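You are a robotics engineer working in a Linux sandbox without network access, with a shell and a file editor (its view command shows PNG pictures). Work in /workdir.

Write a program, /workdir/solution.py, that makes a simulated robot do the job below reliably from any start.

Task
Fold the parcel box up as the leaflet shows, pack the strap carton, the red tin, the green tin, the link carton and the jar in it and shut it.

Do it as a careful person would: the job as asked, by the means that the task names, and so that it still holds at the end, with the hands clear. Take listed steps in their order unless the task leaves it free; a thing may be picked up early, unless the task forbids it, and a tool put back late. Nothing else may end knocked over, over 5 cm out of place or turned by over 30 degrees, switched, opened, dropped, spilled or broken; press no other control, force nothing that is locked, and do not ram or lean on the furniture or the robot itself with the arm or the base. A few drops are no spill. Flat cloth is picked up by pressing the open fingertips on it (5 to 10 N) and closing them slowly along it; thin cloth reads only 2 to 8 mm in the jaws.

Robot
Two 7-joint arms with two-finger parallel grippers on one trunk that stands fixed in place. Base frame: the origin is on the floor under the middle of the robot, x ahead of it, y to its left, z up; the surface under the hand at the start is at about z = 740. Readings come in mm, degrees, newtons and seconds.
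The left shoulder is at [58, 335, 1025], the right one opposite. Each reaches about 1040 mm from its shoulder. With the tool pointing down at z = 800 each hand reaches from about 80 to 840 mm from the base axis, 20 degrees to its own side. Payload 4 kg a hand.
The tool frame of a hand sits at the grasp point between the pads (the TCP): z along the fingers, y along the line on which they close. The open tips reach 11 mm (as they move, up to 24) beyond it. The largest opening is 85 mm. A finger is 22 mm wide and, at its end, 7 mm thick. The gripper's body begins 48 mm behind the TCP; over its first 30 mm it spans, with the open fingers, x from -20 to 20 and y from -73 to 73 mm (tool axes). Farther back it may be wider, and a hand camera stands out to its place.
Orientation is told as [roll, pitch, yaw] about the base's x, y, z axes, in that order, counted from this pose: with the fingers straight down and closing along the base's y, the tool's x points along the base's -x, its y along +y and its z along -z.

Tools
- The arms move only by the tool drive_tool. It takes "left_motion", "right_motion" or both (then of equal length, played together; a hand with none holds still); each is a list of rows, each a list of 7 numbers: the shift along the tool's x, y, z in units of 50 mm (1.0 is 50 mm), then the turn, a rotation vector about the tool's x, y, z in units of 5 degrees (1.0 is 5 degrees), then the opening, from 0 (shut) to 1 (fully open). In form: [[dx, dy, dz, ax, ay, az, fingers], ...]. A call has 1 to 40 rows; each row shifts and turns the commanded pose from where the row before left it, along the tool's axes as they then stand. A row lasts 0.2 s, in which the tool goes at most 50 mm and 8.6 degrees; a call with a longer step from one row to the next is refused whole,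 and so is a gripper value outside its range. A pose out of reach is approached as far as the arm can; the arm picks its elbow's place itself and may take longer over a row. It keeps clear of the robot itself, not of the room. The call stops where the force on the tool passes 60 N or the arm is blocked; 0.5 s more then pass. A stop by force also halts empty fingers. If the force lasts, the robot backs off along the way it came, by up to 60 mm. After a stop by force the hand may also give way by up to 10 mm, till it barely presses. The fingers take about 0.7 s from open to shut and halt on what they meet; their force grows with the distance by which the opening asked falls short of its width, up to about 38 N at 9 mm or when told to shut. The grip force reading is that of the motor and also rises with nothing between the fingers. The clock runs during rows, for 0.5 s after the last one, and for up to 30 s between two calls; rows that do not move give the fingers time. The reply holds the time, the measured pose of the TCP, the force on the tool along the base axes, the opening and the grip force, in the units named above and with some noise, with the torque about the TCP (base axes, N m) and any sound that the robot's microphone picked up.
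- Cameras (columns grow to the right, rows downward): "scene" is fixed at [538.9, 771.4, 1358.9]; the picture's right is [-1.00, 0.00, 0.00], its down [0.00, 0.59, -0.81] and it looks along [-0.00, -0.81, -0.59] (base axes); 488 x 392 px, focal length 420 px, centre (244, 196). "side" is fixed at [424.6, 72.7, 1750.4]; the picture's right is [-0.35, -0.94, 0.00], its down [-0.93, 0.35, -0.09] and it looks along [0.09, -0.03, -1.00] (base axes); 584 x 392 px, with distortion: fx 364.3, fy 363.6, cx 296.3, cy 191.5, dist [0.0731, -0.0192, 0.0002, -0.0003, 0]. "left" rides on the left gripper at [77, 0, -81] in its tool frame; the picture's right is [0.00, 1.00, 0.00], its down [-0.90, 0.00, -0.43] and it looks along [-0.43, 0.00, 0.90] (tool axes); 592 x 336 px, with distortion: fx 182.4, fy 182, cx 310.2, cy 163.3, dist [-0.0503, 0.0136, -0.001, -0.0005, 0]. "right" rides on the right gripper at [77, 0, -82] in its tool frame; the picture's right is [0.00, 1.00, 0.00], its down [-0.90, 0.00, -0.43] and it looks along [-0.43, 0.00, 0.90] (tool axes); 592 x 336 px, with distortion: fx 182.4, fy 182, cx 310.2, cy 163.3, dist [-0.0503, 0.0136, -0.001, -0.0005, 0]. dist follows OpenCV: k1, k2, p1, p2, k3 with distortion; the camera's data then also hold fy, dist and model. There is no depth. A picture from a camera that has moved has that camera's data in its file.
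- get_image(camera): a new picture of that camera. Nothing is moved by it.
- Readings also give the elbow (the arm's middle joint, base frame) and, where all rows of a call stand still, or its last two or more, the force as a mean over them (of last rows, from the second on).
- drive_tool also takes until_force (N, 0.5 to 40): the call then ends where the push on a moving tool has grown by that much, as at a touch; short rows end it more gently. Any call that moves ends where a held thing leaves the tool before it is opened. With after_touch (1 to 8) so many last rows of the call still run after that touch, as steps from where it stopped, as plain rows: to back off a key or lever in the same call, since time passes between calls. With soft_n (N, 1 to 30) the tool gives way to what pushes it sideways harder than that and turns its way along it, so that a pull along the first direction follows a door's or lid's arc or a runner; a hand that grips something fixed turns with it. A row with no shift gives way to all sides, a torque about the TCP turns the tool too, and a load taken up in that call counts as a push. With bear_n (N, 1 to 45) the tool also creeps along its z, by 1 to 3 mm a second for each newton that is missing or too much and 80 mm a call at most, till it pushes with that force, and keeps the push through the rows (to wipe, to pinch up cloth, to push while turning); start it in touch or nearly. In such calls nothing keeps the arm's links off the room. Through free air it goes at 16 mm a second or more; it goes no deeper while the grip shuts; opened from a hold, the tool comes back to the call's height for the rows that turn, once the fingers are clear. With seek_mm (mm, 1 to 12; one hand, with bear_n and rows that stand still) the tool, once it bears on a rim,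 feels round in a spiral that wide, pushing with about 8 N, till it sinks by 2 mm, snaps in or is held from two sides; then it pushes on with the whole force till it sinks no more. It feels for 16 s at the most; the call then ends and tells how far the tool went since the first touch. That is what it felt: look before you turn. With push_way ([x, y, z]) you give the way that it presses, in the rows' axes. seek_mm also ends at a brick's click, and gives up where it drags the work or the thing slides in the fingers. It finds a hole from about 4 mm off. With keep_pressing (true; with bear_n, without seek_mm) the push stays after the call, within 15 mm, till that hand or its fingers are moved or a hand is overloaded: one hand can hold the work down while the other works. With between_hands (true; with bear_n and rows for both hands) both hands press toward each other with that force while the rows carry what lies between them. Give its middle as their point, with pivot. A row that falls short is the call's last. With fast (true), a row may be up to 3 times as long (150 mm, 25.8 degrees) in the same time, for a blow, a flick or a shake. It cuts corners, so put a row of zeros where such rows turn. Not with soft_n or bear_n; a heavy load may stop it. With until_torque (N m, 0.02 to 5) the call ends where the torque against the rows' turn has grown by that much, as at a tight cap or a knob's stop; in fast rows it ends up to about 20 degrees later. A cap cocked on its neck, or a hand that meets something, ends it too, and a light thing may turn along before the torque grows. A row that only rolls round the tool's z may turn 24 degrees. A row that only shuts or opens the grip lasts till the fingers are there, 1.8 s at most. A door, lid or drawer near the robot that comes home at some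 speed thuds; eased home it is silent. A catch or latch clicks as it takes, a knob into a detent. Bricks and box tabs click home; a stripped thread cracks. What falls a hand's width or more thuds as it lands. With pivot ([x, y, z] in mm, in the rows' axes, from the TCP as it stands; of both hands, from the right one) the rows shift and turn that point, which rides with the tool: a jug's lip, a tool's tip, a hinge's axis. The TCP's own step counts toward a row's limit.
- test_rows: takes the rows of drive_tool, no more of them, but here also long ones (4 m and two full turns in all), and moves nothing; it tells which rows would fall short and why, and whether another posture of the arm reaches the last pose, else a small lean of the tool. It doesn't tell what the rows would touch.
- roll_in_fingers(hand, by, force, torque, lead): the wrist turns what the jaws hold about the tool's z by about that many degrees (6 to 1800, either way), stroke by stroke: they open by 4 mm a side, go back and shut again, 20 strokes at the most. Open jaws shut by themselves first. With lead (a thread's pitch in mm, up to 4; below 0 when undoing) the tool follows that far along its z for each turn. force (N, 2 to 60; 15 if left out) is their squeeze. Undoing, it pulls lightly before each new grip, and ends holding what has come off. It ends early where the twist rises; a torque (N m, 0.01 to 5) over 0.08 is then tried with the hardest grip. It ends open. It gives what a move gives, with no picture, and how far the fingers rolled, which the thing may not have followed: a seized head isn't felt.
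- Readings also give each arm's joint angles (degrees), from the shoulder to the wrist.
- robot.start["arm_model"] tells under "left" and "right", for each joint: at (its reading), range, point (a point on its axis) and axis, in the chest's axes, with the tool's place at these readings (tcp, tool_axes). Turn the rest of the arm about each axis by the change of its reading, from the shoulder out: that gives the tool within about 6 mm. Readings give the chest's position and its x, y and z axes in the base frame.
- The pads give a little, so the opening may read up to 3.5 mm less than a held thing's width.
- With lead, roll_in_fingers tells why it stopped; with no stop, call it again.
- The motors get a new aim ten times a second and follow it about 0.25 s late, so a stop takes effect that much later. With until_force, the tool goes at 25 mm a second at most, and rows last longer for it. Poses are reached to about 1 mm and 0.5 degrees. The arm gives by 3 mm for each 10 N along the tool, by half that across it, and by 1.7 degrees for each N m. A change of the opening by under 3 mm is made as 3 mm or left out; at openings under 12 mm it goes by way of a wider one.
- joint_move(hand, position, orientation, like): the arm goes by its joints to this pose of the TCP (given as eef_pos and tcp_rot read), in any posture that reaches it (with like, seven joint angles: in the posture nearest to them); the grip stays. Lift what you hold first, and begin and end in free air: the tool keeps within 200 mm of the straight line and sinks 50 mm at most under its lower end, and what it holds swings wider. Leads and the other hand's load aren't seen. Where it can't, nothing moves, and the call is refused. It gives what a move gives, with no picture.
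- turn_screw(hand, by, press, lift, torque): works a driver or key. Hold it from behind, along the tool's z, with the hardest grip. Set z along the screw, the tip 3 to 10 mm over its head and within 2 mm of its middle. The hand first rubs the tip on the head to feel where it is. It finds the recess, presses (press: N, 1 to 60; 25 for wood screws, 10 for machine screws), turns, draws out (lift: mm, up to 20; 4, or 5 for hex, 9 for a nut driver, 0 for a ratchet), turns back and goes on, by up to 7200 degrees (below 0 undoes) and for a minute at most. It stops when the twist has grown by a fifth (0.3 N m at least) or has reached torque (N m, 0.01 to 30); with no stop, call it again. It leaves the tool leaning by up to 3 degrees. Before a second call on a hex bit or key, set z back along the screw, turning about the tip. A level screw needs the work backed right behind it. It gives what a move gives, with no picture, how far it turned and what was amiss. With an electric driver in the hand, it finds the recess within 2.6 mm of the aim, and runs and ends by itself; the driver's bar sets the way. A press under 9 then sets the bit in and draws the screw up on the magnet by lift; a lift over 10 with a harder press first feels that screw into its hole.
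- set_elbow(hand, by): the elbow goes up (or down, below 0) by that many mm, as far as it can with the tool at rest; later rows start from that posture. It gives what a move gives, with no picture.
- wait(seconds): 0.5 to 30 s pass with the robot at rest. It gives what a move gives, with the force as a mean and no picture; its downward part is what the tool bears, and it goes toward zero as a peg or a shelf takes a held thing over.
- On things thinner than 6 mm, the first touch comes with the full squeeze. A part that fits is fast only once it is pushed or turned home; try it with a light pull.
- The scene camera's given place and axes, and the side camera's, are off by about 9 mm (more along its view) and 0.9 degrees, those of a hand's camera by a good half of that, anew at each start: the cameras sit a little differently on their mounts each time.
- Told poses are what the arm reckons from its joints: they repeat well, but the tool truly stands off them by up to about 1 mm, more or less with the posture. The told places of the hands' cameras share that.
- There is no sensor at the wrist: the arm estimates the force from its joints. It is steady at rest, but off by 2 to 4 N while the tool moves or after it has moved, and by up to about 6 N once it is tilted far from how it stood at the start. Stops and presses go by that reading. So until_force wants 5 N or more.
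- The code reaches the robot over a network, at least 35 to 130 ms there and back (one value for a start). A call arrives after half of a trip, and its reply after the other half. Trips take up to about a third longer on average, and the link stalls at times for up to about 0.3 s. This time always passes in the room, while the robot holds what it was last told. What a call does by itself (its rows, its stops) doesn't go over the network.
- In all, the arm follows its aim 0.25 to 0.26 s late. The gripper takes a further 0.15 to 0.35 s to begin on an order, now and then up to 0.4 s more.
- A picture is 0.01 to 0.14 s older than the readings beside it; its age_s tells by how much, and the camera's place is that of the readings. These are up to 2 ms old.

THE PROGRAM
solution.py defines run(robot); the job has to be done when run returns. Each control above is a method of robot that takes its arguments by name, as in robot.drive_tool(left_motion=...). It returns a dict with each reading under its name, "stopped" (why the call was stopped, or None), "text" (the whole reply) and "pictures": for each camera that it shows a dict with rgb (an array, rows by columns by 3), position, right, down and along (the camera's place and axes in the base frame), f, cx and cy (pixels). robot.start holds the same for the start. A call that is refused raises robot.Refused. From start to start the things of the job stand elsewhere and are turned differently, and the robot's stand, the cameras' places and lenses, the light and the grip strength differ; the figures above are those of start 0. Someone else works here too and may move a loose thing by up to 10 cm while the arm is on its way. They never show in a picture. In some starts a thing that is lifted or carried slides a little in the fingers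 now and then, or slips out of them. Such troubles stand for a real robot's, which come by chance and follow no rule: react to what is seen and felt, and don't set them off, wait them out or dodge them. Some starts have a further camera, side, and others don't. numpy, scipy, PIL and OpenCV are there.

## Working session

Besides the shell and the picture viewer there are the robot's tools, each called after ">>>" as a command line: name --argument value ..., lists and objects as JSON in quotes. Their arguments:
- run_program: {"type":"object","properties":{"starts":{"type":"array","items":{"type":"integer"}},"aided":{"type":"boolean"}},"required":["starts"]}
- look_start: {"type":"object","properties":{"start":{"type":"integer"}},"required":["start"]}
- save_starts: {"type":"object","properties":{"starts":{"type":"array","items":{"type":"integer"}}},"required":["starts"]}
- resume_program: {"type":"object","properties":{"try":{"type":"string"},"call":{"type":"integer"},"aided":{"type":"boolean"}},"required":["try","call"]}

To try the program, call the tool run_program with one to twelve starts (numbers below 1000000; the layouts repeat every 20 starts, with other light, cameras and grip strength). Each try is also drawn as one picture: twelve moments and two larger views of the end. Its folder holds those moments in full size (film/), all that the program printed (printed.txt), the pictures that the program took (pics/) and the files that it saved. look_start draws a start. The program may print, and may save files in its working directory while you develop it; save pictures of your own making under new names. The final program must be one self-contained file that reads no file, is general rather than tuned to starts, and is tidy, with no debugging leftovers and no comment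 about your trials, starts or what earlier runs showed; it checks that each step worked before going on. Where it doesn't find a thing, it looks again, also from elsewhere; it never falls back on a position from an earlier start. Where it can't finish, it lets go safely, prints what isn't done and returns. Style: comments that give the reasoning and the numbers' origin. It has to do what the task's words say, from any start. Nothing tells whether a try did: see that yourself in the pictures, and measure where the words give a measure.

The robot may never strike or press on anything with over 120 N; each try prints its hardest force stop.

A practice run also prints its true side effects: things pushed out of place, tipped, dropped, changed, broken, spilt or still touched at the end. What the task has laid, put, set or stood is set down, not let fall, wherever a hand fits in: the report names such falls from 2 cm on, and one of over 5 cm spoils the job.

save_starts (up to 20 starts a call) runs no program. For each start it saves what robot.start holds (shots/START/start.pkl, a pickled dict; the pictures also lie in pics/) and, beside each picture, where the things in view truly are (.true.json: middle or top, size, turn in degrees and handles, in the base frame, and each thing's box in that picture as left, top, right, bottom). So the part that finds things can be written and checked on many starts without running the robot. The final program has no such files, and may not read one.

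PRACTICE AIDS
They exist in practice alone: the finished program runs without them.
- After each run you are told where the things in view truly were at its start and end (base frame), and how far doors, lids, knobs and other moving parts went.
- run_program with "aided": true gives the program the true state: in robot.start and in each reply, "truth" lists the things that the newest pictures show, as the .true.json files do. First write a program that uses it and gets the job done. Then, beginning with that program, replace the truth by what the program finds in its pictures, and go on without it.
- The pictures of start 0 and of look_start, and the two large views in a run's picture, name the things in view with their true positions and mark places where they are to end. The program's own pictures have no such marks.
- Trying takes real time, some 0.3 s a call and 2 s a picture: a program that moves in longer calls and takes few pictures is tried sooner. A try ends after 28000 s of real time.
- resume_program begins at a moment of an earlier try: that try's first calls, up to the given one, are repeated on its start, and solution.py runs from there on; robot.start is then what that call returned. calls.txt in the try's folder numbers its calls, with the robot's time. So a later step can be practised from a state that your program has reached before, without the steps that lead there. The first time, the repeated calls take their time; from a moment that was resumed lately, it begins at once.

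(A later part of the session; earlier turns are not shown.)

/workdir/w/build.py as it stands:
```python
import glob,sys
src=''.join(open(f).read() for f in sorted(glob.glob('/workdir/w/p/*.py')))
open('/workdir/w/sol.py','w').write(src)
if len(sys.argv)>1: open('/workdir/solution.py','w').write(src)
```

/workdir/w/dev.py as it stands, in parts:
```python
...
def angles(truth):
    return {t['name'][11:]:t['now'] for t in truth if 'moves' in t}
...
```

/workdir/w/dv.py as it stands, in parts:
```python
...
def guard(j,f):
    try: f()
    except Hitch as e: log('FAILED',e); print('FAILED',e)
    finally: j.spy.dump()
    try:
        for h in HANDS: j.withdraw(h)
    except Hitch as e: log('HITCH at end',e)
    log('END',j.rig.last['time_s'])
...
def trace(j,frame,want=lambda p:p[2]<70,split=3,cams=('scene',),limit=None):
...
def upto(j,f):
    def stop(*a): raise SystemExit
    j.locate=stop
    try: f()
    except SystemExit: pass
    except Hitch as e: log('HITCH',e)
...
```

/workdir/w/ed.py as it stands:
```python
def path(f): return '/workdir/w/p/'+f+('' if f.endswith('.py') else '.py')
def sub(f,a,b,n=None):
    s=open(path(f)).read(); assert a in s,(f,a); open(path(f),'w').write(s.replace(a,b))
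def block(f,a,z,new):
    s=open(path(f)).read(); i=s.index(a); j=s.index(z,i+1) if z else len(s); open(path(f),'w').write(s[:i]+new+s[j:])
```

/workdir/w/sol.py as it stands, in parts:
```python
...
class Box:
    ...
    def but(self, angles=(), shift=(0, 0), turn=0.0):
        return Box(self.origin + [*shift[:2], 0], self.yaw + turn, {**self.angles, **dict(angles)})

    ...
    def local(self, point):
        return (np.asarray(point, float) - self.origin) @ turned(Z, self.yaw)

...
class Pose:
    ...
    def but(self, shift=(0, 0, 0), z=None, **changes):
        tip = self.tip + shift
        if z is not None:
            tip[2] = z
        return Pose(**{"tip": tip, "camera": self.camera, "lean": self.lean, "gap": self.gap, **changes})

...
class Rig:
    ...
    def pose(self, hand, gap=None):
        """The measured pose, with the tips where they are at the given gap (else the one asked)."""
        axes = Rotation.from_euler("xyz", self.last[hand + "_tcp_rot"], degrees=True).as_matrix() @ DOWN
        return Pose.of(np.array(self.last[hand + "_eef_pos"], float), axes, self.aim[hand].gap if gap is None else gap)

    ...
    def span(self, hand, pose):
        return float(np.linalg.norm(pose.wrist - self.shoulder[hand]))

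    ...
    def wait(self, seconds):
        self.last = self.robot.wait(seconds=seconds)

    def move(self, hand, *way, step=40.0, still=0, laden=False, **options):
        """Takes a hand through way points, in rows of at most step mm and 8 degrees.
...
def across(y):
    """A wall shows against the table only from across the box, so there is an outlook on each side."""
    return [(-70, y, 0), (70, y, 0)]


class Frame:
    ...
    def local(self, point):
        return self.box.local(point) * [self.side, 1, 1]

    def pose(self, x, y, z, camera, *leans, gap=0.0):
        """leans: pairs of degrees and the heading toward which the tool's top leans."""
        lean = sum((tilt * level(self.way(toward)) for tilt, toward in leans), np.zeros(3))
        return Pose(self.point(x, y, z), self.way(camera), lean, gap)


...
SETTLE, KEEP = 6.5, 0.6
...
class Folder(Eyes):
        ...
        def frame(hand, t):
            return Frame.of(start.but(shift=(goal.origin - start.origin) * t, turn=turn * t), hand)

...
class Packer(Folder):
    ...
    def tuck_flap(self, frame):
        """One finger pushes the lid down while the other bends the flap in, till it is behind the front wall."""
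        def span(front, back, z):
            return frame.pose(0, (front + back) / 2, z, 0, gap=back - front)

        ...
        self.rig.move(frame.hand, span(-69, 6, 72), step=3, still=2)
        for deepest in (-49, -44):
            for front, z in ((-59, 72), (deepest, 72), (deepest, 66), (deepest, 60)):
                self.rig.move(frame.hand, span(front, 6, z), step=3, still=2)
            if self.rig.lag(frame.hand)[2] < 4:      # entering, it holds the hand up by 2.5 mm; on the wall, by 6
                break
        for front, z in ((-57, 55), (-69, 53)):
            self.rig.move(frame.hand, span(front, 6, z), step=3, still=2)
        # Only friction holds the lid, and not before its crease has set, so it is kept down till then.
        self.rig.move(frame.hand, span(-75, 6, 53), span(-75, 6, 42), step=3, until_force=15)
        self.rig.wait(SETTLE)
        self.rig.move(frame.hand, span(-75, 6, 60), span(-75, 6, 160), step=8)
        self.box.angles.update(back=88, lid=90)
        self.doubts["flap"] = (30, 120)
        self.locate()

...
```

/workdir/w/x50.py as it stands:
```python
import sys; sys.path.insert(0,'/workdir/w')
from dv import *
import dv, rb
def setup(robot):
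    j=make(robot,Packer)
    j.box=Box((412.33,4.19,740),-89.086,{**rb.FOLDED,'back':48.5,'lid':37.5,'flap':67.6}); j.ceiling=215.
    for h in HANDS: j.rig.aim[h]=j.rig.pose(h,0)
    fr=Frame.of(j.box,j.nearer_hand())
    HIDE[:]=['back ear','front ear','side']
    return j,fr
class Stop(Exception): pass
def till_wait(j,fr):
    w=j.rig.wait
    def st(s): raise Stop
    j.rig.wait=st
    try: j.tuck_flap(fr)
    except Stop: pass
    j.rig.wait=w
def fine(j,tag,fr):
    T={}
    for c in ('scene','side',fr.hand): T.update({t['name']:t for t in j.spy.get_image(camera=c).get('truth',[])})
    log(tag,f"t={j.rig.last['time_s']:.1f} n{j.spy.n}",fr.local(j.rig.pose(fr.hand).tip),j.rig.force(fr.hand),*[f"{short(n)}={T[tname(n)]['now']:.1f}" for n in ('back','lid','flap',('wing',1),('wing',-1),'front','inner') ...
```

>>> resume_program --try "095_start50" --call 504 --aided true

```text
start 50: the program ran to its end; ended at 1232 s after 106 calls; force stops 0; side effects: none; picture: runs/100_start50/film.png
truly, at the start (base frame, mm): parcel box middle [355.0, 38.0, 741.0], turned -120.0 degrees; strap carton middle [539.0, 252.0, 749.0], turned -106.0 degrees; parcel box inside top [356.0, 37.0, 743.0], turned -120.0 degrees; red tin middle [262.0, 233.0, 752.0], turned 27.0 degrees; green tin middle [445.0, -305.0, 752.0], turned 179.0 degrees; link carton middle [365.0, -318.0, 749.0], turned 174.0 degrees; jar middle [378.0, -204.0, 754.0], turned -26.0 degrees; parcel box left back ear middle [496.0, 104.0, 741.0], turned to 0.0 degrees (shut 90.0, open 0.0); parcel box left side middle [419.0, 149.0, 741.0], turned to 0.0 degrees (shut 90.0, open 0.0); parcel box left lid wing middle [569.0, 51.0, 741.0], turned to 0.0 degrees (shut 90.0,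 open 0.0); parcel box back wall middle [433.0, -7.0, 741.0], turned to -0.0 degrees (shut 90.0, open 0.0); parcel box left front ear middle [338.0, 195.0, 741.0], turned to -0.0 degrees (shut 90.0, open 0.0); parcel box right lid wing middle [451.0, -154.0, 741.0], turned to 0.0 degrees (shut 90.0, open 0.0); parcel box lid middle [507.0, -50.0, 741.0], turned to -0.0 degrees (shut 90.0, open 0.0); parcel box lid flap middle [577.0, -90.0, 741.0], turned to 0.0 degrees (shut 90.0, open 0.0); parcel box front wall middle [276.0, 84.0, 741.0], turned to -0.0 degrees (shut 90.0, open 0.0)
truly, at the end (base frame, mm): parcel box middle [399.0, 13.0, 741.0], turned -82.0 degrees; parcel box inside top [401.0, 13.0, 743.0], turned -82.0 degrees; tail strap middle [327.0, 511.0, 759.0], turned -90.0 degrees; dish middle [430.0, 475.0, 747.0], turned -90.0 degrees; strap rest middle [305.0, 510.0, 748.0], turned -90.0 degrees; watch leaflet middle [604.0, 680.0, 873.0], turned -90.0 degrees; parcel box left lid wing middle [389.0, 114.0, 771.0], turned to 91.5 degrees (shut 90.0, open 0.0); parcel box left side middle [385.0, 118.0, 763.0], turned to 91.7 degrees (shut 90.0, open 0.0); parcel box right side middle [413.0, -92.0, 763.0], turned to 91.7 degrees (shut 90.0, open 0.0); parcel box right lid wing middle [417.0, -87.0, 771.0], turned to 91.7 degrees (shut 90.0, open 0.0)
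truly, parts that move: parcel box left back ear turns from 90 (shut) to 0 (open) degrees: 0 at the start, 0 to 86.5 on the way, 86.5 at the end; parcel box left side turns from 90 (shut) to 0 (open) degrees: 0 at the start, 0 to 91.7 on the way, 91.7 at the end; parcel box left lid wing turns from 90 (shut) to 0 (open) degrees: 0 at the start, 0 to 95 on the way, 91.5 at the end; parcel box back wall turns from 90 (shut) to 0 (open) degrees: -0 at the start, -0 to 90.6 on the way, 86.8 at the end; parcel box left front ear turns from 90 (shut) to 0 (open) degrees: -0 at the start, -0 to -0 on the way, -0 at the end; parcel box right lid wing turns from 90 (shut) to 0 (open) degrees: 0 at the start, 0 to 93.9 on the way, 91.7 at the end; parcel box lid turns from 90 (shut) to 0 (open) degrees: -0 at the start, -0 to 90.9 on the way, 90.7 at the end; parcel box lid flap turns from 90 (shut) to 0 (open) degrees: 0 at the start, 0 to 121.3 on the way, 88.2 at the end
0.999043062200957 0.9923954372623575 [409.8   4.4 740. ] -89.07609489984647 {('side', -1): np.float64(90.71806573422563), ('side', 1): np.float64(90.81389206744358), ('front ear', -1): np.float64(89.04918381295823), ('front ear', 1): np.float64(88.1118317240363), ('back ear', -1): np.float64(89.5), ('back ear', 1): np.float64(89.5), ('wing', 1): np.float64(91.98554974636741), ('wing', -1): np.float64(91.87539345666832), 'front': np.float64(93.80072603651108), 'flap': np.float64(65.36074004880156), 'back': np.float64(44.401835537544144), 'lid': np.float64(57.31630878939601)}
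```

```bash
cd /workdir/runs; cat $(ls -d [01]* | tail -1)/log.txt | sed 's/front=[0-9]* top=[0-9]*\( inner=[0-9]*\)\?//; s/r\[[^]]*\] F\[[^]]*\]//' | cut -c1-260
```

```text
  pic-1 n0 share 0.99 box [409.8   4.4] -89.1 err [-0.6  2.2] 0.1 flap=65(72) back=44 lid=57(52)
  before n3 | [-0.6  2.2  1. ] 0.1 t0 top=90 inner=89 lid=52 flap=72 W-=92 W+=92
  [  0.   81.1 140.6] n12 l[  0.   79.8 139.6] F[ 1.  -1.  -1.2] g84.8  | [-0.6  2.2  1. ] 0.1 t0  back=50 lid=52 flap=72 W-=92 W+=92
  [ -0.    5.9 141.8] n16  | [-0.6  2.2  2. ] 0.1 t0  lid=56 flap=72 W-=92 W+=92
  [  0.  -49.9 118.2] n20 l[  7.2 -40.  127.7] F[14.2 11.6 16.2] g85.6  | [ -8.9 -15.7   2. ] 9.1 t0  lid=63 flap=72 W-=90 W+=91
  [  0.  -59.8  98.3] n24 l[  3.3 -41.7 121.6] F[16.9 15.  39.4] g85.6  | [ -8.9 -16.7   1. ] 9.1 t0  lid=62 flap=72 W-=88 W+=89
  [ -0.  -49.4  92.4] n28 l[  0.4 -36.2 114.2] F[ 9.7 10.  36.2] g86.8  | [ -8.9 -16.7   1. ] 9.1 t0  lid=62 flap=72 W-=88 W+=88
  [  0.  -38.9  86.4] n32 l[ -1.8 -29.7 103.7] F[ 4.3  6.2 27.3] g86.8  | [ -8.9 -16.7   1. ] 9.1 t0  back=72 lid=61 flap=72 W-=88 W+=88
  [ -0.  -34.3  73.6] n36 l[ -3.6 -23.7  94.3] F[ 5.5  6.1 32.5] g86.8  | [ -8.9 -16.7   1. ] 9.1 t0  back=73 lid=61 flap=72 W-=91 W+=91
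  [ -0.  -31.5  72. ] n40 l[ -4.6 -28.4  83.5] F[ 0.8  7.1 19.1] g86.8  | [ -9.9 -18.6   1. ] 10.1 t0  back=78 lid=62 flap=59 W-=94 W+=94
  [  0.  -26.5  72. ] n44 l[ -3.8 -24.8  82.5] F[ 0.1 -2.4 16.6] g86.4  | [ -9.9 -18.6   1. ] 10.1 t0  back=77 lid=62 flap=63 W-=95 W+=94
  [  0.  -21.5  72. ] n48 l[ -3.  -19.4  81.6] F[ 2.  -1.6 14.7] g86.0  | [ -9.9 -18.6   1. ] 10.1 t0  back=75 lid=62 flap=69 W-=95 W+=94
  [  0.  -21.5  66. ] n52 l[ -3.4 -17.6  79.9] F[ 4.7 -1.5 22.3] g86.0  | [ -9.9 -17.6   1. ] 10.1 t0  back=75 lid=62 flap=75 W-=95 W+=94
  [  0.  -21.5  60. ] n56 l[ -2.7 -22.7  64.5] F[-1.4 -1.8  4.9] g74.0  | [ -9.9 -17.6   1. ] 10.1 t0  back=83 lid=69 flap=120 W-=93 W+=93
  [  0.  -26.5  72. ] n60 l[ -1.5 -28.9  73.5] F[-1.1 -1.7  2. ] g68.4  | [ -9.9 -17.6   1. ] 10.1 t0  back=83 lid=70 flap=113 W-=93 W+=93
  [ -0. -19.  72.] n64 l[ -2.3 -23.4  78.3] F[ 1.1 -8.2 12.7] g57.6  | [ -8.8 -12.7   1. ] 8.1 t0  back=83 lid=69 flap=121 W-=93 W+=93
  [ -0. -19.  66.] n68 l[ -2.9 -23.2  73.3] F[ 1.  -9.7 14.8] g61.6  | [ -8.8 -11.7   1. ] 7.1 t0  back=83 lid=71 flap=119 W-=92 W+=92
  [ -0. -19.  60.] n72 l[ -3.3 -23.9  66. ] F[-0.5 -8.6 11.9] g66.8  | [ -8.8 -10.7   1. ] 7.1 t0  back=84 lid=73 flap=116 W-=92 W+=92
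  [  0.  -25.5  55. ] n76 l[ -3.3 -25.4  59.7] F[-2.7 -1.5  7.3] g70.8  | [ -8.8 -10.7   1. ] 7.1 t0  back=85 lid=76 flap=112 W-=92 W+=92
  [ -0.  -31.5  53. ] n80 l[ -0.2 -32.8  54.3] F[-0.5 -0.4  2.4] g76.8  | [ -8.8 -10.7   1. ] 7.1 t0  back=86 lid=83 flap=91 W-=92 W+=92
  [  0.  -34.5  53. ] n84 l[  0.5 -34.7  54. ] F[ 1.  -1.7  3.5] g82.8  | [ -8.8 -10.7   1. ] 7.1 t0  back=86 lid=83 flap=91 W-=92 W+=92
  [  0.  -34.5  42. ] n88 l[  0.1 -36.3  45.1] F[ 2.9 -3.7  8.3] g84.0  | [ -8.8 -10.7   1. ] 7.1 t0  back=87 lid=90 flap=88 W-=92 W+=92
   TXT 90 stopped in row 3 (left hand): the held thing left the tool; the commanded pose is now the measured one
  [  0.  -34.5  60. ] n95 l[  0.3 -34.1  59.8] F[ 0.4 -1.6 -0.3] g80.8  | [ -8.8 -10.7   2. ] 7.1 t0  back=87 lid=91 flap=88 W-=92 W+=92
  [  0.  -34.5  60. ] n98 l[  0.3 -34.1  59.8] F[ 0.4 -1.6 -0.3] g80.8  | [ -8.8 -10.7   2. ] 7.1 t0  back=87 lid=91 flap=88 W-=92 W+=92
  [  0.  -34.5 160. ] n102  | [ -8.8 -10.7   2. ] 7.1 t0  back=87 lid=91 flap=88 W+=92
END 1232.2
```

```bash
cd /workdir/w; python3 - <<'E'
from ed import *
block('f_pack','        # Only friction holds the lid, and not before','        self.box.angles.update(back=88, lid=90)','''        self.rig.move(frame.hand, span(-75, 6, 53), span(-75, 6, 44), step=3, until_force=15)
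        if frame.local(self.rig.pose(frame.hand).tip)[2] < 52:
            # The lid creeps open until its wings have snapped past the back ears. That takes about
            # 8 N at its edge, so the finger slides there without letting it up.
            self.rig.move(frame.hand, span(-82, 6, 51), span(-82, -42, 55), step=4, still=3)
            self.rig.move(frame.hand, span(-82, -42, 38), step=3, until_force=20)
            self.rig.wait(SETTLE)
        here = self.rig.aim[frame.hand]
        self.rig.move(frame.hand, here.but(Z * 20), here.but(z=self.table + 160), step=8)
''')
E
cat > /workdir/solution.py <<'F'
import sys; sys.path.insert(0,'/workdir/w')
from x50 import *
def run(robot):
    j,fr=setup(robot)
    j.doubts.update(back=(24, 96), lid=(-9, 99)); j.outlooks = across(20) + [(250, 0, 0)]
    trace(j,fr,want=lambda p:abs(p[0])<20 and p[2]<59 and p[1]<-30,split=1,cams=('scene','side',fr.hand))
    guard(j,lambda:upto(j,lambda:j.tuck_flap(fr)))
    for k in (2,20): j.rig.wait(k); fine(j,'  ',fr)
F
python3 build.py
```

```text
(no output)
```

>>> resume_program --try "095_start50" --call 473 --aided true

```text
start 50: the program ran to its end; ended at 1187 s after 52 calls; force stops 0; side effects: none; picture: runs/101_start50/film.png
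truly, at the start (base frame, mm): parcel box middle [355.0, 38.0, 741.0], turned -120.0 degrees; strap carton middle [539.0, 252.0, 749.0], turned -106.0 degrees; parcel box inside top [356.0, 37.0, 743.0], turned -120.0 degrees; red tin middle [262.0, 233.0, 752.0], turned 27.0 degrees; green tin middle [445.0, -305.0, 752.0], turned 179.0 degrees; link carton middle [365.0, -318.0, 749.0], turned 174.0 degrees; jar middle [378.0, -204.0, 754.0], turned -26.0 degrees; parcel box left back ear middle [496.0, 104.0, 741.0], turned to 0.0 degrees (shut 90.0, open 0.0); parcel box left side middle [419.0, 149.0, 741.0], turned to 0.0 degrees (shut 90.0, open 0.0); parcel box left lid wing middle [569.0, 51.0, 741.0], turned to 0.0 degrees (shut 90.0, open 0.0); parcel box back wall middle [433.0, -7.0, 741.0], turned to -0.0 degrees (shut 90.0, open 0.0); parcel box left front ear middle [338.0, 195.0, 741.0], turned to -0.0 degrees (shut 90.0, open 0.0); parcel box right lid wing middle [451.0, -154.0, 741.0], turned to 0.0 degrees (shut 90.0, open 0.0); parcel box lid middle [507.0, -50.0, 741.0], turned to -0.0 degrees (shut 90.0, open 0.0); parcel box lid flap middle [577.0, -90.0, 741.0], turned to 0.0 degrees (shut 90.0, open 0.0); parcel box front wall middle [276.0, 84.0, 741.0], turned to -0.0 degrees (shut 90.0, open 0.0)
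truly, at the end (base frame, mm): parcel box middle [408.0, 8.0, 741.0], turned -87.0 degrees; parcel box inside top [409.0, 8.0, 743.0], turned -87.0 degrees; tail strap middle [327.0, 511.0, 759.0], turned -90.0 degrees; dish middle [430.0, 475.0, 747.0], turned -90.0 degrees; buckle strap middle [283.0, 513.0, 759.0], turned -90.0 degrees; strap rest middle [305.0, 510.0, 748.0], turned -90.0 degrees; sanding block middle [310.0, 640.0, 751.0], turned -10.0 degrees; deep steel case middle [422.0, 700.0, 768.0], turned -90.0 degrees; watch leaflet middle [604.0, 680.0, 873.0], turned -90.0 degrees; parcel box left side middle [402.0, 114.0, 763.0], turned to 89.7 degrees (shut 90.0, open 0.0); parcel box left lid wing middle [407.0, 109.0, 765.0], turned to 91.7 degrees (shut 90.0, open 0.0); parcel box right side middle [413.0, -99.0, 763.0], turned to 89.8 degrees (shut 90.0, open 0.0); parcel box right lid wing middle [418.0, -93.0, 765.0], turned to 92.0 degrees (shut 90.0, open 0.0); parcel box left back ear middle [469.0, 93.0, 763.0], turned to 89.3 degrees (shut 90.0, open 0.0)
truly, parts that move: parcel box left back ear turns from 90 (shut) to 0 (open) degrees: 0 at the start, 0 to 89.3 on the way, 89.3 at the end; parcel box left side turns from 90 (shut) to 0 (open) degrees: 0 at the start, 0 to 89.8 on the way, 89.7 at the end; parcel box left lid wing turns from 90 (shut) to 0 (open) degrees: 0 at the start, 0 to 93 on the way, 91.7 at the end; parcel box back wall turns from 90 (shut) to 0 (open) degrees: -0 at the start, -0 to 90.6 on the way, 87.3 at the end; parcel box left front ear turns from 90 (shut) to 0 (open) degrees: -0 at the start, -0 to 89.5 on the way, 89.5 at the end; parcel box right lid wing turns from 90 (shut) to 0 (open) degrees: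 0 at the start, 0 to 93.7 on the way, 92 at the end; parcel box lid turns from 90 (shut) to 0 (open) degrees: -0 at the start, -0 to 95.7 on the way, 95.6 at the end; parcel box lid flap turns from 90 (shut) to 0 (open) degrees: 0 at the start, 0 to 114.5 on the way, 83.9 at the end
```

```bash
cd /workdir/runs; cat $(ls -d [01]* | tail -1)/log.txt | sed 's/front=[0-9]* top=[0-9]*\( inner=[0-9]*\)\?//; s/r\[[^]]*\] F\[[^]]*\]//' | cut -c1-260
```

```text
  [ -0.  -31.5  53. ] n21 l[ -0.1 -29.6  53.9] F[1.2 1.4 2.5] g75.6  | [-0.8 -0.3  1. ] 0.1 t0  back=88 lid=85 flap=92 W-=92 W+=92
  [  0.  -34.5  44. ] n25 l[ -0.1 -32.4  47.7] F[2.  1.8 6.5] g83.2  | [-0.8 -0.3  1. ] 0.1 t0  back=87 lid=90 flap=89 W-=92 W+=92
   TXT 26 stopped in row 8 (left hand): the held thing left the tool; the commanded pose is now the measured one
  [ -0. -62.  55.] n31 l[  0.3 -61.9  54.8] F[ 0.5 -0.  -0.6] g40.0  | [-2.9 -5.3  1. ] 2.1 t0  lid=90 flap=89 W-=92 W+=92
  [ -0. -62.  55.] n34 l[  0.3 -61.9  54.8] F[ 0.5 -0.  -0.6] g40.0  | [-2.9 -5.3  1. ] 2.1 t0  lid=90 flap=89 W-=92 W+=92
  [ -0. -62.  38.] n38 l[ -0.9 -60.2  41.1] F[2.3 0.2 8.3] g40.8  | [-2.9 -5.3  1. ] 2.1 t0  lid=96 flap=84 W-=92 W+=92
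END 1163.3
   t=1165.8 n48 [436.1 -25.1 219.6] [ 0.2  1.1 -1.9] W+=92.0 W-=91.7
   t=1186.5 n52 [436.1 -25.1 219.6] [ 0.2  1.1 -1.9] W-=91.7
```

```bash
cd /workdir/w; python3 - <<'E'
from ed import *
sub('f_pack','span(-82, 6, 51), span(-82, -42, 55), step=4, still=3','span(-75, 6, 57), span(-82, -42, 60), step=6, still=3')
sub('f_pack','so the finger slides there without letting it up.','so the finger goes there low enough to keep the flap in.')
E
./mk; cat /workdir/solution.py
```

```text
import sys; sys.path.insert(0,'/workdir/w')
from dv import *
import dv
def run(robot):
    j=make(robot,Packer,None)
    
    guard(j,lambda:(j.survey(),j.fold(),j.pack()))
```

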